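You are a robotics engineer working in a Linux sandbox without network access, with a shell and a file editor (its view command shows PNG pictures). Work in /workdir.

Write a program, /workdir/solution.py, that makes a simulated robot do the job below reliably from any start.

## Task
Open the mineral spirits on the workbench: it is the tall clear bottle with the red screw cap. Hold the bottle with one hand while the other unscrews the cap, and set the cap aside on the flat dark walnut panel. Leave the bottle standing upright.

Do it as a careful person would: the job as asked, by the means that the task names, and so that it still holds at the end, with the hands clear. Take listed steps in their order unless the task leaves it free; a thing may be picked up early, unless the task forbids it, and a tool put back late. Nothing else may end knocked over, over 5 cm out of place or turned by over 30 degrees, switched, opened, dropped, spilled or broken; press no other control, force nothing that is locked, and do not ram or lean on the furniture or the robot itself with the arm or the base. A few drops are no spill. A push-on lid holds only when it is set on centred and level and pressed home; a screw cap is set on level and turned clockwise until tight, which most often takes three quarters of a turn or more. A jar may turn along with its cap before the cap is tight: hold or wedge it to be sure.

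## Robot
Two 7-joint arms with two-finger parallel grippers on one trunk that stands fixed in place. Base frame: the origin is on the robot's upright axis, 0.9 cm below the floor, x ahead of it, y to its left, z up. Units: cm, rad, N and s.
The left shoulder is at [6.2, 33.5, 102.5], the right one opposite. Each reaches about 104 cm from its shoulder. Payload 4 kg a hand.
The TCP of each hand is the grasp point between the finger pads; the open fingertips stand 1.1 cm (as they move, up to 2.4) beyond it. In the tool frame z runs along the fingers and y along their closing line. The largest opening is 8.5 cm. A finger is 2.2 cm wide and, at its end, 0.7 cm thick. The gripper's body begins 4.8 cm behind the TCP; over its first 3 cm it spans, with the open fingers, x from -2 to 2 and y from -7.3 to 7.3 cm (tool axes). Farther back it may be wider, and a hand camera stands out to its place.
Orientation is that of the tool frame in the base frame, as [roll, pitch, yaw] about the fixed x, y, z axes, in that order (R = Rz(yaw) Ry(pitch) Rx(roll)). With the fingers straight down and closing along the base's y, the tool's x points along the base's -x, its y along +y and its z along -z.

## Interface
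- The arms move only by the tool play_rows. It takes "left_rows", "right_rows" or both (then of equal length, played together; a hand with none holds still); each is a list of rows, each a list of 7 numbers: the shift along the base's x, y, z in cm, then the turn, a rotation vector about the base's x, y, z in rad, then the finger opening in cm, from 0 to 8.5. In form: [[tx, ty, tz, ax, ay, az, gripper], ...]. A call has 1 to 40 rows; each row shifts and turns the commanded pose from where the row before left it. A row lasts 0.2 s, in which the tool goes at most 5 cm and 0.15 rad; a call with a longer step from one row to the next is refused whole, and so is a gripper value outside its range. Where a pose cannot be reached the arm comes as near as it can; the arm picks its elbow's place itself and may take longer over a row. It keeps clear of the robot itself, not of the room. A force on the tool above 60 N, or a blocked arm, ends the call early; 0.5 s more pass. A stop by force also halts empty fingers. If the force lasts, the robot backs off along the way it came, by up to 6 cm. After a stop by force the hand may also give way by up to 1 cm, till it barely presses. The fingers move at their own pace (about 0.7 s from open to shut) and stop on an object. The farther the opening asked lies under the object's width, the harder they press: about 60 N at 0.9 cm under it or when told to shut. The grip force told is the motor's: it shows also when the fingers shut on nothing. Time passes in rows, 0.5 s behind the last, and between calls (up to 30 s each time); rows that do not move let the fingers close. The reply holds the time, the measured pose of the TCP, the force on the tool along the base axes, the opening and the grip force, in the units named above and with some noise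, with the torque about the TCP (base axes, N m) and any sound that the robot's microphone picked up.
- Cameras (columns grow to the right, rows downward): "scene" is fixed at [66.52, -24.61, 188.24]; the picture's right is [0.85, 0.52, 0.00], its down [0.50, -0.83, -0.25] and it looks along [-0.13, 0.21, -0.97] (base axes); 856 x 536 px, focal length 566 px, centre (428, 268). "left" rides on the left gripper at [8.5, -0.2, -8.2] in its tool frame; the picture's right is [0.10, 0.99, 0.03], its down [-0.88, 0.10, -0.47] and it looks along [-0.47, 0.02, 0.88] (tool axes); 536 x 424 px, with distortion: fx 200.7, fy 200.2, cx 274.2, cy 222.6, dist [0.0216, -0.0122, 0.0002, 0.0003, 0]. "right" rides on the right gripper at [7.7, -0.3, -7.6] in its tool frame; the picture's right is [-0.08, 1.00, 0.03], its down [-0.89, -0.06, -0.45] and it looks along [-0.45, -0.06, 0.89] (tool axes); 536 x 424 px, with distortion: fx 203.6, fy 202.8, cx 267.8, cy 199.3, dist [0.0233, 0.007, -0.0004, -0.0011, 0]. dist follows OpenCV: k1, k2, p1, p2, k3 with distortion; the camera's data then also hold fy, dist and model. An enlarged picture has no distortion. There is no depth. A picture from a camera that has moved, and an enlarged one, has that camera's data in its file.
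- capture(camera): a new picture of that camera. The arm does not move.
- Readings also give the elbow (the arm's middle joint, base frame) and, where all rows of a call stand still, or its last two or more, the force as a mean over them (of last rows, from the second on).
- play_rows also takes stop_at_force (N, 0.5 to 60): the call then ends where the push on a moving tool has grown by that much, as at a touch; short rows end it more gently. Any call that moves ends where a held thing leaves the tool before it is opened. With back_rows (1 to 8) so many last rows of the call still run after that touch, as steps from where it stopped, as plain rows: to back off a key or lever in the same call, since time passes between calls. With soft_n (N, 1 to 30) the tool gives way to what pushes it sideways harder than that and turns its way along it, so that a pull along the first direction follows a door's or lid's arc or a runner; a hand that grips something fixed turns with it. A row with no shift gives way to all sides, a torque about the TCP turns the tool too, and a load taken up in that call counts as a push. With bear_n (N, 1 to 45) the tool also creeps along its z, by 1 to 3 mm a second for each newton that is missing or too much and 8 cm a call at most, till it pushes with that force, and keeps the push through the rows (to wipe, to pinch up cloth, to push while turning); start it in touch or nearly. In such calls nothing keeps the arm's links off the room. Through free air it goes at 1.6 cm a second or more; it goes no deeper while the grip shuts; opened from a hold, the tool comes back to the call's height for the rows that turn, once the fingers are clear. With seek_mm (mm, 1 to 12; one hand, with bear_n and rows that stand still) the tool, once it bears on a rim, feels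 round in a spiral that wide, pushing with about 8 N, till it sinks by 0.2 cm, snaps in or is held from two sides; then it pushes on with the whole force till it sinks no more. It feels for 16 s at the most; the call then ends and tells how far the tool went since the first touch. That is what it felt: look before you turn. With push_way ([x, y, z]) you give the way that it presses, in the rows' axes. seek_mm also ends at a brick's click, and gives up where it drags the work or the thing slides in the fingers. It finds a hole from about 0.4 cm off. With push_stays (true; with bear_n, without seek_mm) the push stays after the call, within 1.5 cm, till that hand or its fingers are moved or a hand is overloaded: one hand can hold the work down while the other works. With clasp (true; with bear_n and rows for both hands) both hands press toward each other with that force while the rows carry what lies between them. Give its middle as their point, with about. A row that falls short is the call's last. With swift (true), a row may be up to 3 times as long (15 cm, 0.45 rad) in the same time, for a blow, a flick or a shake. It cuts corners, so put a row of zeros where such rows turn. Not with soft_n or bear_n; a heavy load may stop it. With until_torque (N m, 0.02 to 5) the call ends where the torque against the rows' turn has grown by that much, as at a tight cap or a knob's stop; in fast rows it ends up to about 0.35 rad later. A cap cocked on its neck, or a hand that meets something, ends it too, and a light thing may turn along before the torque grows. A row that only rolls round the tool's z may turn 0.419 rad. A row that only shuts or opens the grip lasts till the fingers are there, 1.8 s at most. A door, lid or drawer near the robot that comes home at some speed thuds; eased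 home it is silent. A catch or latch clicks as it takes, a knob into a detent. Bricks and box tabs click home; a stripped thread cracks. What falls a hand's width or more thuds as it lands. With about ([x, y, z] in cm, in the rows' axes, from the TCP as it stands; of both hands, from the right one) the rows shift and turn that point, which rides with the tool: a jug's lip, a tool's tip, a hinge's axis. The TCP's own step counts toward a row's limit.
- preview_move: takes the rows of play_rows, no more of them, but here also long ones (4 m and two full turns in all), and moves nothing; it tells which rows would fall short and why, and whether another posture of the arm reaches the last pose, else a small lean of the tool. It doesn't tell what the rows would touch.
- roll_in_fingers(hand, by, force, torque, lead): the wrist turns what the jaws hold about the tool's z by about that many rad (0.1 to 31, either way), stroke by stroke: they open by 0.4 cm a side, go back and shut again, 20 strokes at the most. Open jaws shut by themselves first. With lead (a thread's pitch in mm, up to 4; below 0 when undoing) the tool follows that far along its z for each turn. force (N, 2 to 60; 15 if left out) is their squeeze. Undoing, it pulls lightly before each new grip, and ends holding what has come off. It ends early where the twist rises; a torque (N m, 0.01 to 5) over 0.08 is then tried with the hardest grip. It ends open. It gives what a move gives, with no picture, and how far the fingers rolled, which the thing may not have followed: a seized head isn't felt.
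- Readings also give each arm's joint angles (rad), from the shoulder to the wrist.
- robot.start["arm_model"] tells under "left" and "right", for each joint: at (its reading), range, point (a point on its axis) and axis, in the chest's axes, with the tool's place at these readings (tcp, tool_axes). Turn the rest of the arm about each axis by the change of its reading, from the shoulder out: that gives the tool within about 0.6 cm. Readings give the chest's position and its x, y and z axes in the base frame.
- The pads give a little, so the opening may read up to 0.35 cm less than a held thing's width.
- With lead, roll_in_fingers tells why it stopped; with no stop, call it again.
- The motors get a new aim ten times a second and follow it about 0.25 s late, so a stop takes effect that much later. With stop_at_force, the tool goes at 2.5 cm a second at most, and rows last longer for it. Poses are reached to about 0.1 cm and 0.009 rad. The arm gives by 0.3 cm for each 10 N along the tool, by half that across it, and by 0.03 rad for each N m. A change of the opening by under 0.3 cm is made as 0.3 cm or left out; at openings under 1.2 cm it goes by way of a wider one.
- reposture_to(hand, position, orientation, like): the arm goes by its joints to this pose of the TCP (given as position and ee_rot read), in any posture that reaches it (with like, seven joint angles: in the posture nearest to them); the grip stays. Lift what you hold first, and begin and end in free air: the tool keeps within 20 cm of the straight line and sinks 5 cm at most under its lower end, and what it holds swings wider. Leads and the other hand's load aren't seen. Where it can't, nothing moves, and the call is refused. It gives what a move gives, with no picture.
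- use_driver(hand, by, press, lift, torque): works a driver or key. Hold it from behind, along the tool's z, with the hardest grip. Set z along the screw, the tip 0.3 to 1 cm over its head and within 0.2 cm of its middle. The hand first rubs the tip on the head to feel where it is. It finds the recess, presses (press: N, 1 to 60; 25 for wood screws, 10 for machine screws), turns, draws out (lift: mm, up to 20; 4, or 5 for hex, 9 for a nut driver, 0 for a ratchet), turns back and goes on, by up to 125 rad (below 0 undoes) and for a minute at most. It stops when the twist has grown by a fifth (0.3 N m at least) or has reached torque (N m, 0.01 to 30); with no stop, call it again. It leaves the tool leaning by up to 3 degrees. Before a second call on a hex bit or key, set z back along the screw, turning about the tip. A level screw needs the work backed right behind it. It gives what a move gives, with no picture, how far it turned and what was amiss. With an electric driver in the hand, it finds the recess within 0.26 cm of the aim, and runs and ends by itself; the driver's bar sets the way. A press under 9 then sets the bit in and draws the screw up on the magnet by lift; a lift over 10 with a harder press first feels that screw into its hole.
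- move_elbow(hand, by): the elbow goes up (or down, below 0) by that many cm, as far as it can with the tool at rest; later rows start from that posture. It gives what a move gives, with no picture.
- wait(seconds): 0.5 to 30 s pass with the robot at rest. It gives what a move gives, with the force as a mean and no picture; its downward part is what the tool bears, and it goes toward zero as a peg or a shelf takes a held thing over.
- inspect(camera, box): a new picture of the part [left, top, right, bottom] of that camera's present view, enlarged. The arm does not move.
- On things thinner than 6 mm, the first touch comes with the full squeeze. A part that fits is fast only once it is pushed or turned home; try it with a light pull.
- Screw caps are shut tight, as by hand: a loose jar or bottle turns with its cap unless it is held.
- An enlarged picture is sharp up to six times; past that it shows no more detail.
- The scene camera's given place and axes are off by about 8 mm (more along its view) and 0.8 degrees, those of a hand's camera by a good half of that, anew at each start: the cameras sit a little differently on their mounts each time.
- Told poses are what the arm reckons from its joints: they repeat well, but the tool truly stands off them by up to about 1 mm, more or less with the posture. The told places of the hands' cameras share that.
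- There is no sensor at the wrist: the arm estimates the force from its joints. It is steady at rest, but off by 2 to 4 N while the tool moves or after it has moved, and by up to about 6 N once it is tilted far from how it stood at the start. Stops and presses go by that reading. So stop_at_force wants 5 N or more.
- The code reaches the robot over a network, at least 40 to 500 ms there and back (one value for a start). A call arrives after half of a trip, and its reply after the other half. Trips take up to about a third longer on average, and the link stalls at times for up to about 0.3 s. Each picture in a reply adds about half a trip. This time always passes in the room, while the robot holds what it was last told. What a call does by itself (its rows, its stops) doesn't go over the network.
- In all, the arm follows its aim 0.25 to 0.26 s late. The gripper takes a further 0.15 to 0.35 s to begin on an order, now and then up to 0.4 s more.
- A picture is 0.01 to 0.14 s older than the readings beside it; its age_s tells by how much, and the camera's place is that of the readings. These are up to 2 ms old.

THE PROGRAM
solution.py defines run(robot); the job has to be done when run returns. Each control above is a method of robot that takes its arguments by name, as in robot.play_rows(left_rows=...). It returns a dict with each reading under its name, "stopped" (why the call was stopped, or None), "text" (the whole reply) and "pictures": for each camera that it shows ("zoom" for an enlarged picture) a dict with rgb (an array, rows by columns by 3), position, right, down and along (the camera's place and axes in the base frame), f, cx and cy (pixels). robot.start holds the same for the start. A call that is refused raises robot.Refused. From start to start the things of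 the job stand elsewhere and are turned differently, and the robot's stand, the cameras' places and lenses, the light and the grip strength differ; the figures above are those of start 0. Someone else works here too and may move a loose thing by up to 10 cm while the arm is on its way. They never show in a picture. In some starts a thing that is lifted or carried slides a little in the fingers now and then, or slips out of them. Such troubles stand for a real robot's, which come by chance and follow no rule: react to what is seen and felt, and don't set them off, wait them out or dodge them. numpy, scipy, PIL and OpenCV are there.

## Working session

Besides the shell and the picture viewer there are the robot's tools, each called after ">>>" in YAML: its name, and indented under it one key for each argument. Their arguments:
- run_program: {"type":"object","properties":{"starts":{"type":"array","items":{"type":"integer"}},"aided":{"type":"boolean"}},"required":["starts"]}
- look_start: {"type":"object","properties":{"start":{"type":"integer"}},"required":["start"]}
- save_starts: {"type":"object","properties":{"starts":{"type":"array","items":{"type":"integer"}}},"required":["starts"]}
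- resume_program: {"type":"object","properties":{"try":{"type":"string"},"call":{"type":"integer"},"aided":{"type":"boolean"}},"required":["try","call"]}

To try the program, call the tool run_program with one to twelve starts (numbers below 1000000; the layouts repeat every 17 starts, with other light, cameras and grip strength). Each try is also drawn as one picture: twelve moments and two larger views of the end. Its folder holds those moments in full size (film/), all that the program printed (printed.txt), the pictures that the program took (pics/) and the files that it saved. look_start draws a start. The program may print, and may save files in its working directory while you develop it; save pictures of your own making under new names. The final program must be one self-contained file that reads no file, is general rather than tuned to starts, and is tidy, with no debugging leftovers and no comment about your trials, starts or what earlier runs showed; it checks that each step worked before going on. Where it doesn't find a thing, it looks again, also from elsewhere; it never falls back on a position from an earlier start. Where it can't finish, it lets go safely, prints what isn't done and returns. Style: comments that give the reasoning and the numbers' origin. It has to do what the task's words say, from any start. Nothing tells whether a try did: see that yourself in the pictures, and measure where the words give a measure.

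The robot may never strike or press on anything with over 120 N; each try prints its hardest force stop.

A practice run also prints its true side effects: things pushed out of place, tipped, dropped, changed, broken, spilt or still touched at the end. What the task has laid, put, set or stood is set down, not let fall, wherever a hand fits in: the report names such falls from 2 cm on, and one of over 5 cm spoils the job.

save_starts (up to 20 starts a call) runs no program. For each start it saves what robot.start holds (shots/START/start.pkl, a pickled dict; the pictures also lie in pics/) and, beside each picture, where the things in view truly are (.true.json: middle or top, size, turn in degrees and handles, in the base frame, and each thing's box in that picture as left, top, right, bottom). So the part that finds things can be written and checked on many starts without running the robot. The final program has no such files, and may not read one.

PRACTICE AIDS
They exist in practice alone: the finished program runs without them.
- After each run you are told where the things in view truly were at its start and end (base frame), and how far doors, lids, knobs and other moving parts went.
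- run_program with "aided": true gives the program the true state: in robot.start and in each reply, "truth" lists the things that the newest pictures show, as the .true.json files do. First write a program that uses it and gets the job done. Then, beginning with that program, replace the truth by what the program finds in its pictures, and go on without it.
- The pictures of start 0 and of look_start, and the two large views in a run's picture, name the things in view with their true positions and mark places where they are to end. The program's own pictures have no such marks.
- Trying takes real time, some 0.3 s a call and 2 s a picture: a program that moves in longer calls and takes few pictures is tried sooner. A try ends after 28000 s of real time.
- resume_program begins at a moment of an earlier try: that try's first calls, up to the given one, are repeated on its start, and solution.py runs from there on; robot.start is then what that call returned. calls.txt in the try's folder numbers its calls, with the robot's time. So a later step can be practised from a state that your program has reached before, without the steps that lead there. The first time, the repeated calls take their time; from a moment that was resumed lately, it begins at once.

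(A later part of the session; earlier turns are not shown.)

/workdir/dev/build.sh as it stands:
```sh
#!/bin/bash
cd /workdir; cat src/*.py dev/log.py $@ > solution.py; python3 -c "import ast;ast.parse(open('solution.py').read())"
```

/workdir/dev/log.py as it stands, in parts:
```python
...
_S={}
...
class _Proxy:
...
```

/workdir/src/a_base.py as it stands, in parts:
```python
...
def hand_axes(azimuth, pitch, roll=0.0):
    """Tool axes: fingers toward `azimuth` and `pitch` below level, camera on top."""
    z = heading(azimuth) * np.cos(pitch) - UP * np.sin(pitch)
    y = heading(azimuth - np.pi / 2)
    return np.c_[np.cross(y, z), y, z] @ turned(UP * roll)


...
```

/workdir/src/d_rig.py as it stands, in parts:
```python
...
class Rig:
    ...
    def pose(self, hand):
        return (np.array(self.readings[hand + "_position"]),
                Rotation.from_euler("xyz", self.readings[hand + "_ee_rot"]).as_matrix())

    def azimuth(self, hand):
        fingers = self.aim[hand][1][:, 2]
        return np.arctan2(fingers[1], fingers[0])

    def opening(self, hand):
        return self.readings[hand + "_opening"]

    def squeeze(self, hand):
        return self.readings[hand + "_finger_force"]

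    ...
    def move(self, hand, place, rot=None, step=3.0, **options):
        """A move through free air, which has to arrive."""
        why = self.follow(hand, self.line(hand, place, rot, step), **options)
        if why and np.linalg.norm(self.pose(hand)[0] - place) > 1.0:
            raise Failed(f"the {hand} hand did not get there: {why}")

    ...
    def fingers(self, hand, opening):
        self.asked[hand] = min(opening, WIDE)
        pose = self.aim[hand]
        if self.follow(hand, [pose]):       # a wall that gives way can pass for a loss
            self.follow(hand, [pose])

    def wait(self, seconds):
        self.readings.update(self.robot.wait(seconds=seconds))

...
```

```bash
cd /workdir; for f in p_sq p_var p_flat; do echo "--- $f"; cat dev/$f.py | cut -c1-200; done; grep -l "broken" runs/*/printed.txt | head; ls runs | awk -F_ '{print $1}' | uniq -c | tr '\n' ' ' | sed 's/  */ /g'; grep -h "held thing" runs/046_start5/log.txt | head -1 | sed 's/.*STOP//'
```

```text
--- p_sq

def run(robot):
    rng=np.random.default_rng(1);f=open('sq.txt','w')
    def go(o,mode):
        rows={'plain':[[0,0,0,0,0,0,o]],'moving':[[0,0,.02,0,0,0,o],[0,0,-.02,0,0,0,o]]}[mode]
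        r=robot.play_rows(right_rows=rows);L=[r]+[robot.wait(seconds=.5),robot.wait(seconds=rng.uniform(.5,.7))]
        return ','.join(f"{x['right_opening']:.2f}/{x['right_finger_force']:.0f}" for x in L)+('STOP' if r['stopped'] else '')+('CRACK' if any('crack' in x['text'] for x in L) else '')
    for k in range(60):
      for mode in ('plain','moving'):
            t=rng.uniform(6.55,6.7)
            robot.play_rows(right_rows=[[0,0,0,0,0,0,8.0]]);robot.play_rows(right_rows=[[0,0,0,0,0,0,t+.64]]);robot.wait(seconds=rng.uniform(.5,.7))
            f.write(f"{mode} {t:.2f} {go(t+.32,mode)} {go(t,mode)}\n");f.flush()
--- p_var

def run(robot):
    _S['f']=open('log.txt','w');_S['n']=0
    r=robot.wait(seconds=.5)
    class R(Rig):
        def __init__(s):
            s.robot=_Proxy(robot);s.readings=dict(r);s.aim={h:s.pose(h) for h in HANDS};s.asked={'left':5.8,'right':6.9}
    rig=R();p0,r0=rig.aim['left'];f=r0[:,2];az=np.arctan2(f[1],f[0]);pitch=-np.arcsin(f[2])
    top=p0-cap_grip(np.zeros(3),az,pitch)[0];print(top,az,pitch)
    def T():
        t={x['name']:x for x in rig.readings['truth']};return t['mineral spirits'],t['lid']
    def grip(a,tip,dz):
        p,rot=cap_grip(top+dz*UP,a,pitch)
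        if tip: p=top+dz*UP + 0.3 * heading(a) - 1.8 * UP - rot @ [-1.1, 0.0, 2.2]
        return p,rot
    for full,tip,ease in VAR:
        rig.move('left',*grip(az,tip,0));rig.fingers('left',1.9 if full else W-.4)
        b0,l0=T()
        rig.follow('left',[grip(az+.1*k,tip,ease) for k in (1,2,3)])
        b,l=T();w=lambda a:(a+180)%360-180
        print(full,tip,ease,'rel',(l0['yaw']-b0['yaw'])%360,'lid',w(l['yaw']-l0['yaw']),'bottle',w(b['yaw']-b0['yaw']),b['centre'],b['tilt'],l0['centre'],l['centre'],l['tilt'],np.round(rig.readings['l
        rig.fingers('left',5.8)
W=3.2
VAR=[(1,1,0),(1,0,0),(0,1,0),(0,0,0),(1,1,-.2),(1,1,.5),(0,0,.5),(1,1,.2),(0,0,.2)]*2
--- p_flat

def run(robot):
    _S['f']=open('log.txt','w');_S['n']=0
    import pickle
    st=pickle.load(open('/workdir/shots/3/start.pkl','rb')) if False else None
    r=robot.wait(seconds=.5)
    class R(Rig):
        def __init__(s):
            s.robot=_Proxy(robot);s.readings=dict(r);s.aim={h:s.pose(h) for h in HANDS};s.asked={h:3.5 for h in HANDS}
    rig=R();h='right'
    rig.move(h,np.array([92,-52,112.]),hand_axes(-.2,.5))
    for p in (.5,.42,.36,.3,.24):
        rig.move(h,*cap_grip(np.array([98,-52,98.]),-.2,p))
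        t=rig.feel(h,-8*UP);pl,rot=rig.pose(h)
        print(p,t,'corner z',round((pl+rot@[-1.1,0,2.2])[2],2),np.round(rig.readings['right_torque'],1))
    for x in (106,107,108,108.5,109,109.5,110,110.5):
        pl,rot=cap_grip(np.array([x,-21.3,99.]),.12,.36)
        w=rig.follow(h,rig.line(h,pl,rot));q,R2=rig.pose(h)
        print(x,w,np.round(q-pl,2),round(np.linalg.norm(q-R2[:,2]*30.95-[6.2,-33.5,102.5]),2),np.round(rig.readings['right_joint angles'],2))
 1 003 1 004 1 005 1 006 1 007 1 008 1 009 1 010 1 011 1 012 1 013 1 014 9 015 8 016 3 017 3 018 12 019 1 020 1 021 1 022 1 023 1 024 1 025 1 026 1 027 1 028 1 029 1 030 6 031 1 032 7 033 1 034 1 035 2 036 4 037 4 038 1 039 3 040 8 041 10 042 1 043 1 044 10 045 6 046 1 047 1 048 1 049  stopped in row 1 (right hand): the held thing left the tool; the commanded pose is now the measured one
```

```bash
cd /workdir; cat > solution.py <<'EOF'
import numpy as np
def run(robot):
    c=robot.capture(camera='right');print([k for k in c if k!='pictures'])
    c=robot.preview_move(right_rows=[[0,0,0,0,0,0,8.5]]);print([k for k in c])
    def s(x):
        t=[t for t in x['truth'] if t['name']=='mineral spirits'][0]
        return f"{x['clock']:.1f} {x['right_opening']:.2f}/{x['right_finger_force']:.1f}"+(' STOP' if x['stopped'] else '')+f" {t['centre'][:2]} {t['size'][:2]} {t['yaw']}"
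    for o in (8.18,7.86,8.18,7.70,7.38,7.06,6.74):
        r=robot.play_rows(right_rows=[[0,0,.02,0,0,0,o]])
        print(o,' | '.join(s(x) for x in [r]+[robot.wait(seconds=.5) for _ in range(2)]))
EOF
```

```text
(no output)
```

>>> resume_program:
  try: "046_start5"
  call: 31
  aided: true

```text
start 5: the program ran to its end; ended at 78 s after 23 calls; force stops 0; side effects: white spirit is still touched; picture: runs/050_start5/film.png
truly, at the start (base frame, cm): mineral spirits middle [70.4, 15.5, 103.0], turned 59.0 degrees; walnut back panel middle [83.0, -21.3, 91.5], turned 165.0 degrees; vice screw bar middle [51.1, 28.5, 95.3], turned to -0.0 degrees (shut 0.0, open 200.0); vice jaw middle [58.7, 29.2, 97.7], slid to -0.0 (shut 0.0, open 8.2); lid middle [70.4, 15.5, 114.8], turned 132.0 degrees
truly, at the end (base frame, cm): mineral spirits middle [70.9, 15.5, 103.0], turned 57.0 degrees; walnut back panel middle [83.0, -21.3, 91.5], turned 165.0 degrees; lid middle [70.9, 15.5, 114.8], turned 130.0 degrees; vice jaw middle [58.7, 29.2, 97.7], slid to -0.0 (shut 0.0, open 8.2); vice screw bar middle [51.1, 28.5, 95.3], turned to -0.0 degrees (shut 0.0, open 200.0); left workbench drawer middle [80.2, 1.4, 78.1], slid to 0.0 (shut 0.0, open 39.4); brush cup middle [88.6, 38.8, 95.3], turned 63.0 degrees; glue bottle middle [101.8, 22.6, 99.9], turned -100.0 degrees; water spray bottle trigger middle [100.8, 32.9, 109.0], turned to -0.0 degrees (shut 0.0, open 20.0); water spray bottle middle [103.7, 32.0, 102.1], turned -18.0 degrees; dowel tin middle [102.8, -9.0, 93.1], turned 61.0 degrees
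truly, parts that move: vice screw bar turns from 0 (shut) to 200 (open) degrees: -0 at the start, -0 to -0 on the way, -0 at the end; vice jaw slides from 0 (shut) to 82 (open) mm: -0 at the start, -0 to -0 on the way, -0 at the end; left workbench drawer slides from 0 (shut) to 394 (open) mm: 0 at the start, 0 to 0 on the way, 0 at the end; water spray bottle trigger turns from 0 (shut) to 20 (open) degrees: -0 at the start, -0 to -0 on the way, -0 at the end
['stopped', 'text', 'taken', 'truth']
['stopped', 'text', 'every row is in reach', 'truth', 'pictures']
8.18 54.3 8.25/0.1 [70.5, 15.5] [7.8, 7.8] 59.0 | 55.5 8.25/0.0 [70.5, 15.5] [7.8, 7.8] 59.0 | 56.6 8.25/0.0 [70.5, 15.5] [7.8, 7.8] 59.0
7.86 58.0 7.92/0.1 [70.6, 15.5] [7.8, 7.8] 58.0 | 59.1 7.92/0.8 [70.6, 15.5] [7.8, 7.8] 58.0 | 60.3 7.92/0.4 [70.6, 15.5] [7.8, 7.8] 58.0
8.18 61.6 8.25/0.0 [70.6, 15.5] [7.8, 7.8] 58.0 | 62.8 8.25/0.0 [70.6, 15.5] [7.8, 7.8] 58.0 | 64.0 8.25/0.1 [70.6, 15.5] [7.8, 7.8] 58.0
7.7 65.2 7.71/0.4 [70.6, 15.4] [7.8, 7.8] 57.0 | 66.4 7.71/0.1 [70.6, 15.4] [7.8, 7.8] 57.0 | 67.5 7.71/0.3 [70.6, 15.4] [7.8, 7.8] 57.0
7.38 69.0 7.12/0.0 [70.8, 15.5] [7.8, 7.8] 57.0 | 70.2 7.45/0.3 [70.8, 15.5] [7.8, 7.8] 57.0 | 71.3 7.45/0.7 [70.8, 15.5] [7.8, 7.8] 57.0
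7.06 72.5 7.12/4.0 [70.9, 15.5] [7.8, 7.8] 57.0 | 73.7 7.12/4.3 [70.9, 15.5] [7.8, 7.8] 57.0 | 74.9 7.12/4.5 [70.9, 15.5] [7.8, 7.8] 57.0
6.74 75.9 6.84/10.8 [70.9, 15.5] [7.8, 7.8] 57.0 | 77.0 6.84/11.4 [70.9, 15.5] [7.8, 7.8] 57.0 | 78.2 6.84/11.1 [70.9, 15.5] [7.8, 7.8] 57.0
```

```bash
cd /workdir; ls runs/043_start9 runs/044_start9; for r in 043 044; do echo $r; head -8 runs/${r}_start9/sq.txt; grep -c STOP runs/${r}_start9/sq.txt; wc -l runs/${r}_start9/sq.txt; done; cat > dev/sq2.py <<'EOF'
import re,glob,sys,os,numpy as np
rows=[]
for d in sorted(glob.glob('/workdir/runs/0*_*')):
    if not os.path.exists(d+'/log.txt') or d.split('/')[-1]<'031': continue
    T=open(d+'/log.txt').read()
    m=re.search(r'## held ([\d.]+)',T)
    if not m or '## fit' not in T: continue
    az=np.degrees(float(m[1]));L=T[T.index('## fit'):m.start()].split('\n');out=[];P=[]
    for l in L:
        o=re.search(r'\|r .*? o([\d.]+/\d+)',l);b=re.search(r'min\[(.*?)\] y(-?\d+)',l)
        if b: P.append(np.array(b[1].split(),float));yaw=float(b[2]) if len(P)==1 else yaw
        if o and ' right n1 ' in l and (not o[1].endswith('/0') or 'STOP' in l): out.append(o[1]+('S' if 'STOP' in l else ''))
    if P: rows.append(((az-yaw)%180,d[-12:],round(np.linalg.norm(P[-1]-P[0]),2),' '.join(out)))
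for r in sorted(rows): print(f"{r[0]:.0f}",*r[1:])
EOF
python3 dev/sq2.py
```

```text
runs/043_start9:
calls.txt
film
film.png
printed.txt
solution.py
sq.txt

runs/044_start9:
calls.txt
film
film.png
printed.txt
solution.py
sq.txt
043
6.75 plain 0.32 6.76/6.8 6.76/7.1 6.76/6.8 6.76/7.0
6.75 plain 0.32 6.80/4.4 6.80/4.8 6.80/4.5 6.80/4.9
6.75 plain 0.32 6.72/7.8 6.72/8.3 6.72/7.8 6.72/7.8
6.75 plain 0.32 6.72/7.2 6.72/8.1 6.72/7.8 6.72/7.8
6.75 plain 0.32 6.76/6.9 6.76/7.1 6.76/6.4 6.76/6.8
6.75 plain 0.32 6.80/4.3 6.80/4.3 6.80/4.7 6.80/4.8
6.75 plain 0.6 6.72/7.5 6.72/8.1 6.72/7.9 6.72/7.6
6.75 plain 0.6 6.32/35.8 6.80/2.0 6.80/1.0 6.80/1.8
2
108 runs/043_start9/sq.txt
044
plain 6.63 6.92/1,6.96/1,6.96/1 6.68/9,6.68/10,6.68/9
moving 6.60 6.96/0,6.96/0,6.96/0 7.32/2,6.72/7,6.72/7STOP
plain 6.63 7.00/0,7.00/0,7.00/0 6.72/7,6.72/7,6.72/7
moving 6.60 6.92/1,6.92/0,6.92/1 6.64/12,6.64/12,6.64/12
plain 6.57 6.92/1,6.92/1,6.92/1 6.64/0,6.64/2,6.64/2STOP
moving 6.66 7.04/0,7.04/0,7.04/0 6.72/0,6.72/0,6.72/0
plain 6.69 7.04/0,7.04/0,7.04/0 6.72/0,6.72/0,6.72/0
moving 6.57 6.92/0,6.92/0,6.92/0 6.52/8,6.52/8,6.52/7
3
120 runs/044_start9/sq.txt
21 s/041_start5 0.28 7.52/2 7.28/4 6.99/10
21 s/045_start5 0.22 7.56/2 7.24/4
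42 /042_start10 0.0 6.91/1 6.59/8
42 s/041_start8 0.14 6.96/1 6.76/4 6.55/7
42 s/042_start8 0.1 6.96/1 6.73/4 6.55/8
42 s/046_start1 0.1 7.60/3
49 /042_start13 0.2 6.96/2 6.68/10
49 /045_start13 0.2 7.20/1 6.96/2 6.80/5
49 s/031_start1 0.14 7.60/4 7.60/3 7.44/4
49 s/041_start1 0.14 7.56/4 7.24/10
49 s/045_start1 0.1 7.56/3
51 033_start109 0.22 7.24/1 6.89/8
51 037_start109 0.22 6.89/7
51 s/041_start7 0.2 7.24/1 6.44/25 6.36/38
51 s/042_start7 0.1 7.24/1 6.95/0S 6.95/2S 6.68/1S 6.68/2 6.44/9S 6.44/8
56 033_start112 0.14 7.24/1 7.00/1 6.77/4 6.56/8
56 037_start112 0.28 7.00/1 6.72/5 6.53/9
56 038_start112 0.14 7.00/1 6.77/4 6.56/8
56 040_start112 0.22 7.00/1 6.53/8
61 /046_start11 0.0 7.57/3 7.44/5
66 s/041_start6 0.2 7.24/1 7.00/2 6.72/6
66 s/042_start6 0.2 7.00/2 6.33/22 6.43/8
79 033_start113 0.0 7.29/3 6.98/9
79 036_start113 0.0 7.29/3 6.98/9
79 037_start113 0.0 7.53/1 7.29/3 6.98/8
79 038_start113 0.0 7.53/1 7.29/4 6.98/9
79 040_start113 0.1 7.29/4 6.98/8
79 031_start117 0.1 7.24/7 7.24/7
108 /045_start15 0.14 7.10/1 7.28/2S 6.79/4
116 s/046_start2 0.1 7.75/2 7.65/4
119 033_start111 0.1 6.73/6
119 036_start111 0.36 6.40/32 6.34/6
119 037_start111 0.1 6.93/1 6.73/6
119 038_start111 0.1 6.93/1 7.13/2S 6.73/6
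119 s/042_start9 0.28 6.96/1 6.64/1S 6.64/2 6.36/1S 6.36/4 5.84/49
119 s/045_start9 0.1 6.92/1 6.80/5
124 /046_start14 0.0 6.91/1 6.80/4
130 /042_start14 0.0 6.55/8
131 /042_start12 0.0 7.57/1 7.29/4 7.14/6
131 /045_start12 0.0 7.57/1 7.45/1 7.37/2 7.22/6
131 031_start114 0.0 7.56/2 7.32/5 7.32/4 7.32/5
132 /045_start16 0.1 7.55/3 7.39/4
132 031_start118 0.14 7.59/3 7.19/10 7.23/10 7.49/2S 7.49/3S
132 033_start118 0.36 7.92/1 7.59/3 7.36/3S 7.52/4S 7.03/7S 7.00/5
133 /045_start14 0.0 6.55/7
133 s/033_start2 0.1 7.55/2 7.28/7
133 s/038_start2 0.1 7.55/2 7.28/7
133 s/040_start2 0.1 7.62/4 7.31/9
135 031_start105 0.1 7.56/1 7.28/4 7.28/3 7.12/12
135 033_start105 0.0 7.28/3 7.08/6
135 s/041_start3 0.0 7.28/5 7.07/10
135 s/045_start3 0.0 7.32/3 7.19/7
138 s/046_start0 0.1 6.70/3 6.55/5
151 s/046_start5 0.73 7.52/0S 7.52/0S 7.12/0S 7.12/1 6.95/2 6.84/5
157 031_start106 0.1 6.97/2 6.76/6 6.76/5
157 s/041_start4 0.22 6.99/2 6.28/28
157 s/042_start4 0.1 6.97/2 6.65/8
174 s/041_start0 0.1 6.96/2 6.70/6
174 s/042_start0 0.0 6.92/1 6.73/4 6.44/12
```

```bash
cd /workdir; cat > dev/p_scan.py <<'EOF'

def run(robot):
    _S['f']=open('log.txt','w');_S['n']=0
    r=robot.wait(seconds=.5)
    class R(Rig):
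        def __init__(s):
            s.robot=_Proxy(robot);s.readings=dict(r);s.aim={h:s.pose(h) for h in HANDS};s.asked={'left':8.5,'right':8.5}
    rig=R();h='right';az=rig.azimuth(h)
    rig.move('left',rig.aim['left'][0]+[-8,8,8])
    def T(): return [x for x in rig.readings['truth'] if x['name']=='mineral spirits'][0]
    b=T();foot=b['foot_top_z'][0]
    for z,pitch in ((21.5,.05),(20,.05),(18.5,.05),(17,.05),(15.5,.05),(14,.05),(8,.05),(5.5,.3),(4,.4),(3,.45),(2.3,.45)):
        c=np.array(T()['centre']);c[2]=foot+z
        rig.move(h,c,hand_axes(az,pitch),step=1.);out=[];o=7.9
        while o>2.5:
            rig.fingers(h,o);rig.wait(.5)
            if rig.squeeze(h)>.7: out.append(f"{o:.2f}:{rig.opening(h):.2f}/{rig.squeeze(h):.0f}")
            if rig.squeeze(h)>4: break
            o-=.32
        print(z,' '.join(out),T()['centre'],T()['tilt'])
        if z in (21.5,17,3): robot.capture(camera='left')
        rig.fingers(h,8.5)
EOF
dev/build.sh dev/p_scan.py
```

```text
(no output)
```

>>> resume_program:
  try: "046_start5"
  call: 31
  aided: true

```text
start 5: the program ran to its end; ended at 220 s after 137 calls; force stops 0; side effects: the hand isn't clear of white spirit; picture: runs/051_start5/film.png
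truly, at the start (base frame, cm): mineral spirits middle [70.4, 15.5, 103.0], turned 59.0 degrees; walnut back panel middle [83.0, -21.3, 91.5], turned 165.0 degrees; vice screw bar middle [51.1, 28.5, 95.3], turned to -0.0 degrees (shut 0.0, open 200.0); vice jaw middle [58.7, 29.2, 97.7], slid to -0.0 (shut 0.0, open 8.2); lid middle [70.4, 15.5, 114.8], turned 132.0 degrees
truly, at the end (base frame, cm): mineral spirits middle [71.1, 15.9, 103.0], turned 59.0 degrees; walnut back panel middle [83.0, -21.3, 91.5], turned 165.0 degrees; vice jaw middle [58.7, 29.2, 97.7], slid to -0.0 (shut 0.0, open 8.2); lid middle [71.1, 15.9, 114.8], turned 132.0 degrees; vice screw bar middle [51.1, 28.5, 95.3], turned to -0.0 degrees (shut 0.0, open 200.0); brush cup middle [88.6, 38.8, 95.3], turned 63.0 degrees; glue bottle middle [101.8, 22.6, 99.9], turned -100.0 degrees; water spray bottle middle [103.7, 32.0, 102.1], turned -18.0 degrees; water spray bottle trigger middle [100.8, 32.9, 109.0], turned to -0.0 degrees (shut 0.0, open 20.0); dowel tin middle [102.8, -9.0, 93.1], turned 61.0 degrees
truly, parts that move: vice screw bar turns from 0 (shut) to 200 (open) degrees: -0 at the start, -0 to -0 on the way, -0 at the end; vice jaw slides from 0 (shut) to 82 (open) mm: -0 at the start, -0 to -0 on the way, -0 at the end; water spray bottle trigger turns from 0 (shut) to 20 (open) degrees: -0 at the start, -0 to -0 on the way, -0 at the end
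21.5 3.74:3.88/11 [70.4, 15.6, 103.0] 0
20 5.02:5.28/21 [70.4, 15.6, 103.0] 0
18.5 6.62:6.69/2 6.30:6.33/5 [70.5, 15.6, 103.0] 0
17 7.58:7.64/1 7.26:7.28/5 [70.5, 15.6, 103.0] 0
15.5 7.26:7.32/5 [70.5, 15.6, 103.0] 0
14 7.58:7.60/1 7.26:7.28/6 [70.5, 15.6, 103.0] 0
8 7.26:7.28/4 6.94:7.05/11 [70.7, 15.7, 103.0] 0
5.5 7.26:7.28/5 [70.8, 15.7, 103.0] 0
4 7.58:7.64/1 7.26:7.28/4 [70.9, 15.7, 103.0] 0
3 7.58:7.60/1 7.26:7.28/5 [70.9, 15.7, 103.0] 0
2.3 7.58:7.64/1 7.26:7.28/5 [71.1, 15.8, 103.0] 0
```

```bash
cd /workdir; cat runs/043_start9/solution.py | tail -16 | cut -c1-220; python3 - <<'EOF'
import re
for r in ('043','044'):
    for i,l in enumerate(open(f'runs/{r}_start9/sq.txt')):
        v=[(float(a),float(b)) for a,b in re.findall(r'(\d\.\d\d)/([\d.]+)',l)]
        groups=[v] if r=='043' else [v[:3],v[3:]]
        if 'STOP' in l or any(max(x[0] for x in g)-min(x[0] for x in g)>.09 for g in groups): print(r,i,l.strip())
EOF
```

```text
def run(robot):
    _S['f']=open('log.txt','w');_S['n']=0
    _run(_Proxy(robot))

def run(robot):
    rng=np.random.default_rng(1);f=open('sq.txt','w')
    def go(o,mode):
        rows={'plain':[[0,0,0,0,0,0,o]],'moving':[[0,0,.01,0,0,0,o],[0,0,-.01,0,0,0,o]]}[mode]
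        r=robot.play_rows(right_rows=rows);L=[r]+[robot.wait(seconds=.5) for _ in range(3)]
        return ' '.join(f"{x['right_opening']:.2f}/{x['right_finger_force']:.1f}" for x in L)+(' STOP' if r['stopped'] else '')+(' CRACK' if any('crack' in x['text'] for x in L) else '')
    for target in (6.75,6.65,6.55):
      for mode in ('plain','moving'):
        for step in (.32,.6,1.2):
          for k in range(6):
            robot.play_rows(right_rows=[[0,0,0,0,0,0,8.4]]);robot.play_rows(right_rows=[[0,0,0,0,0,0,target+step]])
            f.write(f"{target} {mode} {step} {go(target,mode)}\n");f.flush()
043 7 6.75 plain 0.6 6.32/35.8 6.80/2.0 6.80/1.0 6.80/1.8
043 42 6.65 plain 0.6 6.68/0.5 6.72/2.0 6.72/2.4 6.72/2.2 STOP
043 79 6.55 plain 0.6 6.60/0.1 6.64/2.1 6.64/2.5 6.64/2.2 STOP
044 1 moving 6.60 6.96/0,6.96/0,6.96/0 7.32/2,6.72/7,6.72/7STOP
044 4 plain 6.57 6.92/1,6.92/1,6.92/1 6.64/0,6.64/2,6.64/2STOP
044 15 moving 6.59 6.92/0,6.92/0,6.92/0 6.64/0,6.68/2,6.68/1STOP
```

```bash
cd /workdir; python3 - <<'EOF'
import re,collections,glob,os,numpy as np
D=collections.OrderedDict()
for l in open('runs/043_start9/sq.txt'):
    p=l.split();D.setdefault(tuple(p[:3]),[]).append(p[6]+('S' if 'STOP' in l else ''))
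for k,v in D.items(): print(*k,*v)
L=[]
for i,l in enumerate(open('runs/044_start9/sq.txt')):
    p=l.split();L.append((float(p[1]),p[2].split(',')[2],p[3].split(',')[2],i))
print([ (a,c,i) for a,b,c,i in L[:24]])
E=collections.defaultdict(list)
for a,b,c,i in L: E[a].append(round(float(b.split('/')[0])-a-.32,2))
for a in sorted(E): print(round(a+.32,2),E[a])
EOF
```

```text
6.75 plain 0.32 6.76/7.0 6.80/4.9 6.72/7.8 6.72/7.8 6.76/6.8 6.80/4.8
6.75 plain 0.6 6.72/7.6 6.80/1.8 6.80/1.1 6.84/1.3 6.84/0.9 6.76/2.3
6.75 plain 1.2 6.80/1.6 6.80/1.0 6.84/0.4 6.84/0.5 6.76/2.3 6.80/2.2
6.75 moving 0.32 6.80/0.5 6.84/0.9 6.84/0.7 6.76/2.9 6.80/1.5 6.80/1.4
6.75 moving 0.6 6.84/0.6 6.84/0.7 6.76/2.5 6.80/1.5 6.80/1.4 6.84/1.1
6.75 moving 1.2 6.76/2.9 6.80/2.0 6.80/1.1 6.84/0.8 6.84/0.9 6.76/2.4
6.65 plain 0.32 6.72/3.7 6.64/7.0 6.72/5.2 6.64/8.1 6.64/7.5 6.72/5.2
6.65 plain 0.6 6.72/2.2S 6.72/1.4 6.68/3.5 6.72/1.7 6.72/1.5 6.68/2.9
6.65 plain 1.2 6.72/2.2 6.72/2.1 6.68/2.9 6.72/2.3 6.72/1.8 6.68/3.5
6.65 moving 0.32 6.72/2.2 6.72/1.5 6.68/3.2 6.72/2.2 6.72/1.9 6.68/3.3
6.65 moving 0.6 6.72/2.5 6.72/2.0 6.68/3.4 6.72/2.7 6.72/1.3 6.68/2.9
6.65 moving 1.2 6.72/2.6 6.72/1.8 6.68/3.1 6.72/2.1 6.72/1.4 6.68/2.7
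6.55 plain 0.32 6.64/4.1 6.60/5.1 6.52/8.3 6.56/7.5 6.60/6.1 6.64/4.8
6.55 plain 0.6 6.64/4.6 6.64/2.2S 6.60/3.5 6.48/6.7 6.60/2.3 6.48/7.3
6.55 plain 1.2 6.64/2.6 6.48/7.4 6.60/2.6 6.64/1.6 6.60/3.6 6.64/2.3
6.55 moving 0.32 6.48/7.7 6.60/2.9 6.48/7.6 6.60/2.4 6.48/6.9 6.60/2.9
6.55 moving 0.6 6.64/2.3 6.60/3.8 6.48/7.4 6.60/2.7 6.64/1.8 6.60/3.0
6.55 moving 1.2 6.64/2.2 6.48/7.5 6.60/2.6 6.64/1.8 6.60/3.5 6.48/7.2
[(6.63, '6.68/9', 0), (6.6, '6.72/7STOP', 1), (6.63, '6.72/7', 2), (6.6, '6.64/12', 3), (6.57, '6.64/2STOP', 4), (6.66, '6.72/0', 5), (6.69, '6.72/0', 6), (6.57, '6.52/7', 7), (6.64, '6.68/0', 8), (6.56, '6.52/7', 9), (6.65, '6.68/0', 10), (6.68, '6.72/1', 11), (6.57, '6.52/7', 12), (6.58, '6.64/3', 13), (6.68, '6.72/0', 14), (6.59, '6.68/1STOP', 15), (6.68, '6.68/1', 16), (6.67, '6.72/1', 17), (6.68, '6.72/0', 18), (6.65, '6.72/1', 19), (6.65, '6.72/1', 20), (6.67, '6.72/0', 21), (6.61, '6.68/2', 22), (6.61, '6.68/1', 23)]
6.87 [-0.03, 0.05, 0.01, 0.01]
6.88 [0.0, 0.08, 0.08, 0.0, 0.04, 0.0]
6.89 [0.03, 0.03, 0.03, -0.01, -0.01, 0.03, -0.01, 0.03, -0.01, 0.03]
6.9 [-0.02, -0.02, -0.02, 0.02, 0.02, 0.02, 0.06, 0.02]
6.91 [0.01, -0.03, -0.03, 0.05, 0.01, 0.01, -0.03, 0.05]
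6.92 [0.04, 0.0, 0.0, 0.0, -0.04, 0.0, 0.08, 0.08]
6.93 [-0.01, 0.03, -0.01, -0.01, -0.01, 0.03, 0.03, -0.01, -0.01, -0.01]
6.94 [0.02, 0.02, 0.02, -0.02, 0.06, 0.02, 0.02]
6.95 [0.01, 0.05, 0.05, -0.03, 0.01, 0.01, 0.05, 0.05, -0.03, 0.05]
6.96 [0.04, 0.0, 0.08, 0.04, -0.04, 0.04]
6.97 [0.03, 0.03, 0.03, 0.07, 0.07, 0.03, 0.03, 0.03, -0.01]
6.98 [0.06, 0.02, 0.06, 0.02, 0.02, 0.02, 0.06, 0.06, 0.02]
6.99 [0.01, 0.05, 0.05, 0.01, 0.01, 0.01, 0.05, 0.09]
7.0 [0.0, 0.04, -0.04, 0.0, 0.0, 0.0, -0.04, 0.08, 0.04]
7.01 [0.03, 0.03, 0.03, 0.07, -0.01]
7.02 [0.06, 0.02, 0.06]
```

```bash
cd /workdir; cat > solution.py <<'EOF'
import numpy as np
def run(robot):
    def go(*os):
        robot.play_rows(left_rows=[[0,0,0,0,0,0,o] for o in os]);return robot.wait(seconds=1)['left_opening']
    for d in (.05,.08,.1,.12,.14,.16,.2,.25,.3,.35):
        out=[]
        for base in (7.6,7.33,7.1):
            go(8.5);a=go(base);b=go(base-d);c=go(base-2*d);e=go(base-3*d);out.append(f"{a-base:+.2f} {b-base:+.2f} {c-base:+.2f} {e-base:+.2f}")
        print('close',d,' | '.join(out))
    for d in (.05,.1,.14,.16,.2,.25):
        out=[]
        for base in (7.6,7.33,7.1):
            go(8.5);a=go(base);b=go(base+d);go(8.5);go(base+.35);c=go(base,base,base+d);out.append(f"{a-base:+.2f} {b-base:+.2f} / {c-base:+.2f}")
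        print('open',d,' | '.join(out))
EOF
```

```text
(no output)
```

>>> resume_program:
  try: "042_start9"
  call: 31

```text
start 9: the program ran to its end; ended at 752 s after 516 calls; force stops 0; side effects: none; picture: runs/052_start9/film.png
truly, at the start (base frame, cm): mineral spirits middle [64.1, 6.0, 92.8], turned -62.0 degrees; walnut back panel middle [71.3, -17.9, 82.4], turned 79.0 degrees; lid middle [64.1, 6.0, 103.4], turned -8.0 degrees; vice screw bar middle [55.6, 21.7, 85.9], turned to 0.0 degrees (shut 0.0, open 200.0); vice jaw middle [62.5, 20.9, 88.1], slid to 0.0 (shut 0.0, open 7.4)
truly, at the end (base frame, cm): mineral spirits middle [64.1, 6.0, 92.8], turned -62.0 degrees; walnut back panel middle [71.3, -17.9, 82.4], turned 79.0 degrees; lid middle [64.1, 6.0, 103.4], turned -8.0 degrees; vice jaw middle [62.5, 20.9, 88.1], slid to 0.0 (shut 0.0, open 7.4); vice screw bar middle [55.6, 21.7, 85.9], turned to 0.0 degrees (shut 0.0, open 200.0); brush cup middle [81.9, 18.4, 86.3], turned -31.0 degrees; left workbench drawer middle [76.4, -7.7, 70.3], slid to 0.0 (shut 0.0, open 35.7); water spray bottle trigger middle [97.1, 17.8, 98.3], turned to -0.0 degrees (shut 0.0, open 20.0); water spray bottle middle [98.4, 15.2, 92.0], turned -63.0 degrees; dowel tin middle [93.2, -13.3, 83.8], turned -46.0 degrees; dowel pin middle [90.3, -23.3, 82.0], turned 16.0 degrees; glue bottle middle [104.1, -1.9, 90.0], turned -146.0 degrees
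truly, parts that move: vice screw bar turns from 0 (shut) to 200 (open) degrees: 0 at the start, 0 to 0 on the way, 0 at the end; vice jaw slides from 0 (shut) to 74 (open) mm: 0 at the start, 0 to 0 on the way, 0 at the end; left workbench drawer slides from 0 (shut) to 357 (open) mm: 0 at the start, 0 to 0 on the way, 0 at the end; water spray bottle trigger turns from 0 (shut) to 20 (open) degrees: -0 at the start, -0 to -0 on the way, -0 at the end
close 0.05 +0.04 +0.04 +0.04 +0.04 | -0.01 -0.01 -0.01 -0.01 | +0.02 +0.02 +0.02 +0.02
close 0.08 +0.04 +0.04 +0.04 -0.28 | -0.01 -0.01 -0.01 -0.29 | +0.02 +0.02 +0.02 -0.26
close 0.1 +0.04 +0.04 -0.28 -0.28 | -0.01 -0.01 -0.01 -0.29 | +0.02 +0.02 -0.26 -0.26
close 0.12 +0.04 +0.04 -0.28 -0.28 | -0.01 -0.01 -0.29 -0.29 | +0.02 +0.02 -0.26 -0.26
close 0.14 +0.04 +0.04 -0.28 -0.28 | -0.01 -0.01 -0.29 -0.29 | +0.02 +0.02 -0.26 -0.26
close 0.16 +0.04 +0.04 -0.28 -0.28 | -0.01 -0.01 -0.29 -0.29 | +0.02 +0.02 -0.26 -0.26
close 0.2 +0.04 -0.28 -0.28 -0.56 | -0.01 -0.01 -0.41 -0.41 | +0.02 -0.26 -0.26 -0.58
close 0.25 +0.04 -0.28 -0.56 -0.56 | -0.01 -0.33 -0.33 -0.73 | +0.02 -0.30 -0.58 -0.58
close 0.3 +0.00 -0.28 -0.60 -0.88 | -0.01 -0.33 -0.61 -0.93 | +0.02 -0.30 -0.58 -0.90
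close 0.35 +0.00 -0.28 -0.68 -1.00 | -0.01 -0.33 -0.73 -1.01 | +0.02 -0.30 -0.70 -0.98
open 0.05 +0.00 +0.00 / +0.00 | -0.01 -0.01 / -0.01 | +0.02 +0.02 / +0.02
open 0.1 +0.00 +0.00 / +0.00 | +0.07 +0.07 / +0.07 | +0.02 +0.02 / -0.02
open 0.14 +0.00 +0.00 / +0.00 | +0.07 +0.07 / +0.07 | -0.02 -0.02 / -0.02
open 0.16 +0.00 +0.28 / +0.28 | +0.07 +0.07 / +0.07 | -0.02 +0.30 / +0.30
open 0.2 +0.00 +0.28 / +0.28 | +0.07 +0.07 / +0.07 | -0.02 +0.30 / +0.22
open 0.25 +0.04 +0.32 / +0.28 | -0.01 +0.31 / +0.31 | +0.02 +0.34 / +0.34
```

```bash
cd /workdir; cat > dev/p_sq2.py <<'EOF'
import numpy as np
def run(robot):
    rng=np.random.default_rng(2);f=open('sq.txt','w')
    def go(o):
        r=robot.play_rows(right_rows=[[0,0,0,0,0,0,o]]);w=robot.wait(seconds=.7)
        return w['right_opening'],w['right_finger_force'],bool(r['stopped']) or abs(r['right_opening']-w['right_opening'])>.1
    for mode,n in (('B',60),('A',14)):
      for k in range(n):
        go(8.5);asked=W+rng.uniform(0,.3);o,F,_=go(asked);out=[]
        while F<7 and o>W-1.2:
            before=o
            if mode=='A': asked-=.32;o,F,bad=go(asked)
            else:
                asked=o-.19
                while o>before-.1: asked-=.04;o,F,bad=go(asked)
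            out.append(f"{asked:.2f}:{o:.2f}/{F:.0f}"+'!'*bad)
        f.write(f"{mode} {' '.join(out)}\n");f.flush()
EOF
(cat dev/p_sq2.py; echo W=7.8) > solution.py
```

```text
(no output)
```

>>> resume_program:
  try: "046_start5"
  call: 31

```text
start 5: the program ran to its end; ended at 1389 s after 1002 calls; force stops 0; side effects: white spirit broken; white spirit is still touched; picture: runs/053_start5/film.png
truly, at the start (base frame, cm): mineral spirits middle [70.4, 15.5, 103.0], turned 59.0 degrees; walnut back panel middle [83.0, -21.3, 91.5], turned 165.0 degrees; vice screw bar middle [51.1, 28.5, 95.3], turned to -0.0 degrees (shut 0.0, open 200.0); vice jaw middle [58.7, 29.2, 97.7], slid to -0.0 (shut 0.0, open 8.2); lid middle [70.4, 15.5, 114.8], turned 132.0 degrees
truly, at the end (base frame, cm): mineral spirits middle [72.9, 16.7, 103.0], turned 53.0 degrees; walnut back panel middle [83.0, -21.3, 91.5], turned 165.0 degrees; lid middle [72.9, 16.7, 114.8], turned 126.0 degrees; vice jaw middle [58.7, 29.2, 97.7], slid to -0.0 (shut 0.0, open 8.2); vice screw bar middle [51.1, 28.5, 95.3], turned to -0.0 degrees (shut 0.0, open 200.0); brush cup middle [88.6, 38.8, 95.3], turned 63.0 degrees; glue bottle middle [101.8, 22.6, 99.9], turned -100.0 degrees; water spray bottle trigger middle [100.8, 32.9, 109.0], turned to -0.0 degrees (shut 0.0, open 20.0); water spray bottle middle [103.7, 32.0, 102.1], turned -18.0 degrees; dowel tin middle [102.8, -9.0, 93.1], turned 61.0 degrees
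truly, parts that move: vice screw bar turns from 0 (shut) to 200 (open) degrees: -0 at the start, -0 to -0 on the way, -0 at the end; vice jaw slides from 0 (shut) to 82 (open) mm: -0 at the start, -0 to -0 on the way, -0 at the end; water spray bottle trigger turns from 0 (shut) to 20 (open) degrees: -0 at the start, -0 to -0 on the way, -0 at the end
```

```bash
cd /workdir; f=runs/053_start5/sq.txt; wc -l $f; head -12 $f; echo ...; grep -n '!' $f | head -30
```

```text
74 runs/053_start5/sq.txt
B 7.69:7.64/1 7.41:7.39/3 7.16:7.16/8
B 7.69:7.64/1 7.41:7.39/4 7.16:7.16/7
B 7.81:7.71/0 7.48:7.45/3 7.22:7.24/6 7.01:7.12/9!
B 7.65:7.60/1 7.37:7.35/4 7.12:6.99/12
B 7.81:7.71/0 7.48:7.49/2 7.26:7.24/6 7.01:7.05/10
B 7.81:7.71/0 7.48:7.45/3 7.22:7.24/6 7.01:7.05/10
B 7.69:7.64/1 7.41:7.35/4 7.12:7.16/8
B 7.62:7.56/2 7.33:7.32/4 7.09:7.12/8
B 7.65:7.60/1 7.37:7.35/4 7.12:7.16/7
B 7.81:7.71/0 7.48:7.45/2 7.22:7.24/6 7.01:7.05/11
B 7.81:7.71/0 7.48:7.49/2 7.26:7.28/1! 7.05:7.05/4 6.82:6.84/8
B 7.69:7.60/0 7.37:7.32/0 7.09:7.05/4 6.82:6.84/7
...
3:B 7.81:7.71/0 7.48:7.45/3 7.22:7.24/6 7.01:7.12/9!
11:B 7.81:7.71/0 7.48:7.49/2 7.26:7.28/1! 7.05:7.05/4 6.82:6.84/8
19:B 7.69:7.64/0 7.41:7.32/0 7.09:7.05/2 6.82:6.84/6 6.61:6.69/0! 6.46:6.44/4
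```

```bash
cd /workdir; cat > solution.py <<'EOF'
import numpy as np,collections
def run(robot):
    rng=np.random.default_rng(2);D=collections.defaultdict(list)
    for k in range(40):
        robot.play_rows(left_rows=[[0,0,0,0,0,0,8.5]]);o=8.5;robot.wait(seconds=1)
        for j in range(8):
            o-=.32;n=int(rng.integers(1,5))
            r=robot.play_rows(left_rows=[[0,0,.02*(-1)**(i+j),0,0,0,o] for i in range(n)]);w=robot.wait(seconds=1)
            D[n].append(round(r['left_opening']-w['left_opening'],1))
    for n in sorted(D): print(n,sorted(collections.Counter(D[n]).items()))
EOF
```

```text
(no output)
```

>>> resume_program:
  try: "046_start5"
  call: 31

```text
start 5: the program ran to its end; ended at 1133 s after 720 calls; force stops 0; side effects: none; picture: runs/054_start5/film.png
truly, at the start (base frame, cm): mineral spirits middle [70.4, 15.5, 103.0], turned 59.0 degrees; walnut back panel middle [83.0, -21.3, 91.5], turned 165.0 degrees; vice screw bar middle [51.1, 28.5, 95.3], turned to -0.0 degrees (shut 0.0, open 200.0); vice jaw middle [58.7, 29.2, 97.7], slid to -0.0 (shut 0.0, open 8.2); lid middle [70.4, 15.5, 114.8], turned 132.0 degrees
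truly, at the end (base frame, cm): mineral spirits middle [70.4, 15.5, 103.0], turned 59.0 degrees; walnut back panel middle [83.0, -21.3, 91.5], turned 165.0 degrees; lid middle [70.4, 15.5, 114.8], turned 132.0 degrees; vice jaw middle [58.7, 29.2, 97.7], slid to -0.0 (shut 0.0, open 8.2); vice screw bar middle [51.1, 28.5, 95.3], turned to -0.0 degrees (shut 0.0, open 200.0); brush cup middle [88.6, 38.8, 95.3], turned 63.0 degrees; glue bottle middle [101.8, 22.6, 99.9], turned -100.0 degrees; water spray bottle trigger middle [100.8, 32.9, 109.0], turned to -0.0 degrees (shut 0.0, open 20.0); water spray bottle middle [103.7, 32.0, 102.1], turned -18.0 degrees; dowel tin middle [102.8, -9.0, 93.1], turned 61.0 degrees
truly, parts that move: vice screw bar turns from 0 (shut) to 200 (open) degrees: -0 at the start, -0 to -0 on the way, -0 at the end; vice jaw slides from 0 (shut) to 82 (open) mm: -0 at the start, -0 to -0 on the way, -0 at the end; water spray bottle trigger turns from 0 (shut) to 20 (open) degrees: -0 at the start, -0 to -0 on the way, -0 at the end
1 [(0.0, 73)]
2 [(0.0, 79)]
3 [(0.0, 86)]
4 [(0.0, 82)]
```

```bash
cd /workdir; cat > dev/p_sq3.py <<'EOF'
import numpy as np
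def run(robot):
    rng=np.random.default_rng(3);f=open('sq.txt','w');S={'w':robot.wait(seconds=.5)}
    def go(o):
        b=S['w'];r=robot.play_rows(right_rows=[[0,0,0,0,0,0,o]]);w=S['w']=robot.wait(seconds=.7)
        f.write(f"{b['right_opening']:.2f} {b['right_finger_force']:.1f} {o:.3f} {r['clock']-b['clock']:.2f} {int(bool(r['stopped']))} {r['right_opening']:.2f} {r['right_finger_force']:.1f} {w['right_opening']:.2f} {w['right_finger_force']:.1f}\n");f.flush()
        return w['right_opening'],w['right_finger_force']
    for k in range(150):
        go(8.0);w=S['w'];c=[t for t in w['truth'] if t['name']=='mineral spirits'][0]['centre'];d=np.array(c)-w['right_position']
        if np.hypot(*d[:2])>.25: robot.play_rows(right_rows=[[d[0],d[1],0,0,0,0,8.0]]);S['w']=robot.wait(seconds=.5)
        o,F=go(W+rng.uniform(0,.4))
        while F<5 and o>W-.9:
            o,F=go(o-rng.uniform(.26,.45))
EOF
(cat dev/p_sq3.py; echo W=7.0) > solution.py
```

```text
(no output)
```

>>> resume_program:
  try: "042_start9"
  call: 31
  aided: true

```text
start 9: the program ran to its end; ended at 2260 s after 1759 calls; force stops 0; side effects: white spirit broken; white spirit is still touched; picture: runs/055_start9/film.png
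truly, at the start (base frame, cm): mineral spirits middle [64.1, 6.0, 92.8], turned -62.0 degrees; walnut back panel middle [71.3, -17.9, 82.4], turned 79.0 degrees; lid middle [64.1, 6.0, 103.4], turned -8.0 degrees; vice screw bar middle [55.6, 21.7, 85.9], turned to 0.0 degrees (shut 0.0, open 200.0); vice jaw middle [62.5, 20.9, 88.1], slid to 0.0 (shut 0.0, open 7.4)
truly, at the end (base frame, cm): mineral spirits middle [65.8, 7.2, 92.8], turned -77.0 degrees; walnut back panel middle [71.3, -17.9, 82.4], turned 79.0 degrees; lid middle [65.8, 7.2, 103.4], turned -23.0 degrees; vice jaw middle [62.5, 20.9, 88.1], slid to 0.0 (shut 0.0, open 7.4); vice screw bar middle [55.6, 21.7, 85.9], turned to 0.0 degrees (shut 0.0, open 200.0); brush cup middle [81.9, 18.4, 86.3], turned -31.0 degrees; water spray bottle trigger middle [97.1, 17.8, 98.3], turned to -0.0 degrees (shut 0.0, open 20.0); water spray bottle middle [98.4, 15.2, 92.0], turned -63.0 degrees; dowel tin middle [93.2, -13.3, 83.8], turned -46.0 degrees; glue bottle middle [104.1, -1.9, 90.0], turned -146.0 degrees; dowel pin middle [90.3, -23.3, 82.0], turned 16.0 degrees
truly, parts that move: vice screw bar turns from 0 (shut) to 200 (open) degrees: 0 at the start, 0 to 0 on the way, 0 at the end; vice jaw slides from 0 (shut) to 74 (open) mm: 0 at the start, 0 to 0 on the way, 0 at the end; water spray bottle trigger turns from 0 (shut) to 20 (open) degrees: -0 at the start, -0 to -0 on the way, -0 at the end
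```

```bash
cd /workdir; cat > dev/sq3.py <<'EOF'
import numpy as np,sys,cv2
a=np.loadtxt(sys.argv[1]);o0,F0,ask,dur,stop,o1,F1,o2,F2=a.T
cl=(ask<o0)&(o0<7.9 if len(sys.argv)<3 else o0<float(sys.argv[2]))
im=np.full((600,1200,3),255,np.uint8)
def plot(x,y,c,ox,oy,name):
    x0,x1,y0,y1=x.min(),x.max(),y.min(),y.max()
    for xx,yy,cc in zip(x,y,c): cv2.circle(im,(int(ox+15+(xx-x0)/(x1-x0)*370),int(oy+285-(yy-y0)/(y1-y0)*250)),2,(0,0,255) if cc else (120,60,0),-1)
    cv2.putText(im,f"{name} x {x0:.2f}..{x1:.2f} y {y0:.2f}..{y1:.2f}",(ox+5,oy+15),0,.45,(0,0,0));cv2.rectangle(im,(ox,oy),(ox+399,oy+299),(0,0,0))
bad=(stop>0)|(abs(o1-o2)>.1);i=np.arange(len(a));j=np.random.uniform(-.03,.03,len(a))
plot(i[cl],dur[cl]+j[cl],bad[cl],0,0,'idx,dur');plot(i[~cl],dur[~cl]+j[~cl],bad[~cl],400,0,'free idx,dur');plot((o2-ask)[cl],dur[cl]+j[cl],bad[cl],800,0,'err,dur')
plot(o2[cl]+j[cl]/3,F2[cl],bad[cl],0,300,'o,F');plot((o0-ask)[cl],(o2-ask)[cl],bad[cl],400,300,'step,err');plot(F2[cl],(o2-ask)[cl],bad[cl],800,300,'F,err')
cv2.imwrite('/workdir/pics/v.png',im)
print(cl.sum(),(cl&(F2>1)).sum())
for k in np.where(bad)[0][:40]: print(k,*a[k])
EOF
python3 dev/sq3.py runs/055_start9/sq.txt
```

```text
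572 84
13 6.8 4.5 6.518 1.2 0.0 6.16 39.6 6.6 2.7
14 6.6 2.7 6.266 1.1 0.0 6.0 50.2 6.4 3.9
15 6.4 3.9 6.042 1.0 0.0 5.76 47.6 6.12 6.8
20 6.52 0.4 6.078 2.0 1.0 6.24 2.8 6.16 6.1
26 6.2 4.0 5.94 1.9 1.0 6.24 0.1 6.0 8.4
38 6.16 2.9 5.829 1.9 1.0 6.04 0.1 5.88 10.1
78 6.28 0.0 5.912 1.3 0.0 5.52 38.3 6.0 4.7
103 6.12 1.3 5.677 2.0 1.0 5.84 11.0 5.84 9.9
146 6.12 0.1 5.68 2.0 1.0 6.0 0.0 5.76 11.8
258 6.24 0.0 5.797 0.9 0.0 5.64 27.7 5.88 4.0
315 6.12 0.0 5.672 2.0 1.0 5.8 0.2 5.32 40.4
438 6.16 0.1 5.718 1.8 1.0 5.8 4.1 5.8 4.0
```

View /workdir/pics/v.png

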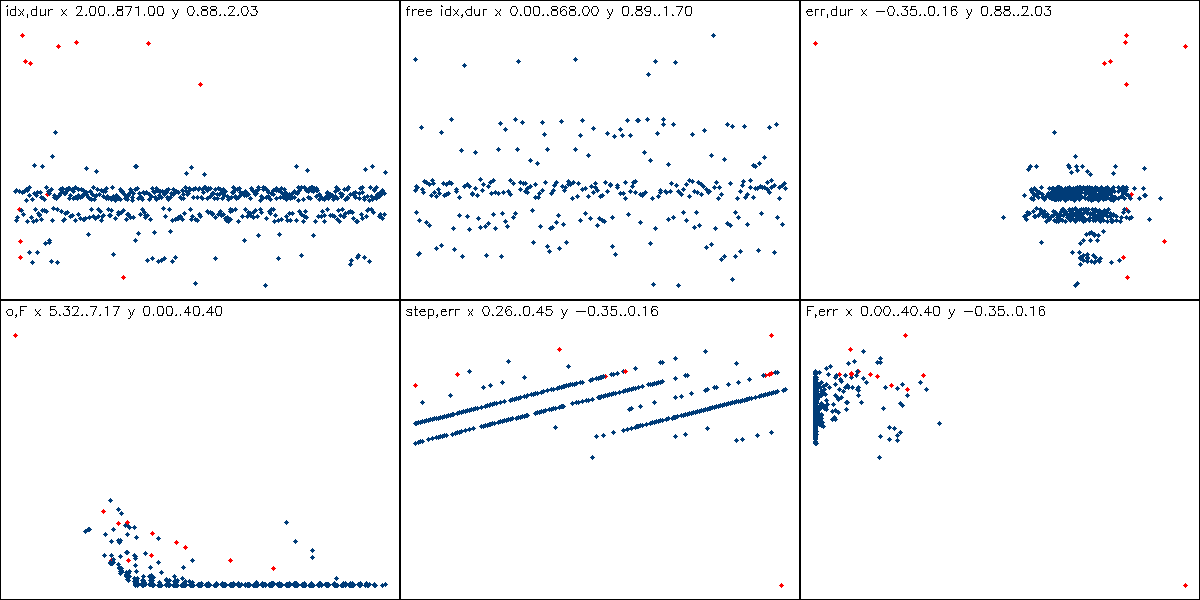

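```bash
cd /workdir; cat > dev/p_sq4.py <<'EOF'
import numpy as np
def run(robot):
    rng=np.random.default_rng(3);f=open('sq.txt','w');S={'w':robot.wait(seconds=.5)}
    def go(*os):
        r=robot.play_rows(right_rows=[[0,0,0,0,0,0,o] for o in os]);w=S['w']=robot.wait(seconds=.7)
        return w['right_opening'],w['right_finger_force'],bool(r['stopped']) or abs(r['right_opening']-w['right_opening'])>.1
    for step,relax,force,n in MODES:
      nb=0;E=[];FF=[]
      for k in range(n):
        go(8.5);w=S['w'];c=[t for t in w['truth'] if t['name']=='mineral spirits'][0]['centre'];d=np.array(c)-w['right_position']
        if np.hypot(*d[:2])>.25: robot.play_rows(right_rows=[[d[0],d[1],0,0,0,0,8.5]])
        o,F,_=go(W+rng.uniform(0,.3));out=[f"{o:.2f}"]
        while F<force and o>W-1.2:
            a=o-step;o,F,bad=go(*([a,a,a+relax] if relax else [a]));out.append(f"{a:.2f}:{o:.2f}/{F:.1f}"+'!'*bad);nb+=bad;E.append(o-a)
        FF.append(F);f.write(f"{step} {relax} {force} {' '.join(out)}\n");f.flush()
      print(step,relax,force,'bad',nb,'err',np.round(np.percentile(E,[0,50,90,100]),2),'F',np.round(np.percentile(FF,[0,50,100]),1))
MODES=[(.27,0,3.5,40),(.27,.1,3.5,30),(.27,.1,6,30),(.27,0,6,15)]
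EOF
(cat dev/p_sq4.py; echo W=7.0) > solution.py
```

```text
(no output)
```

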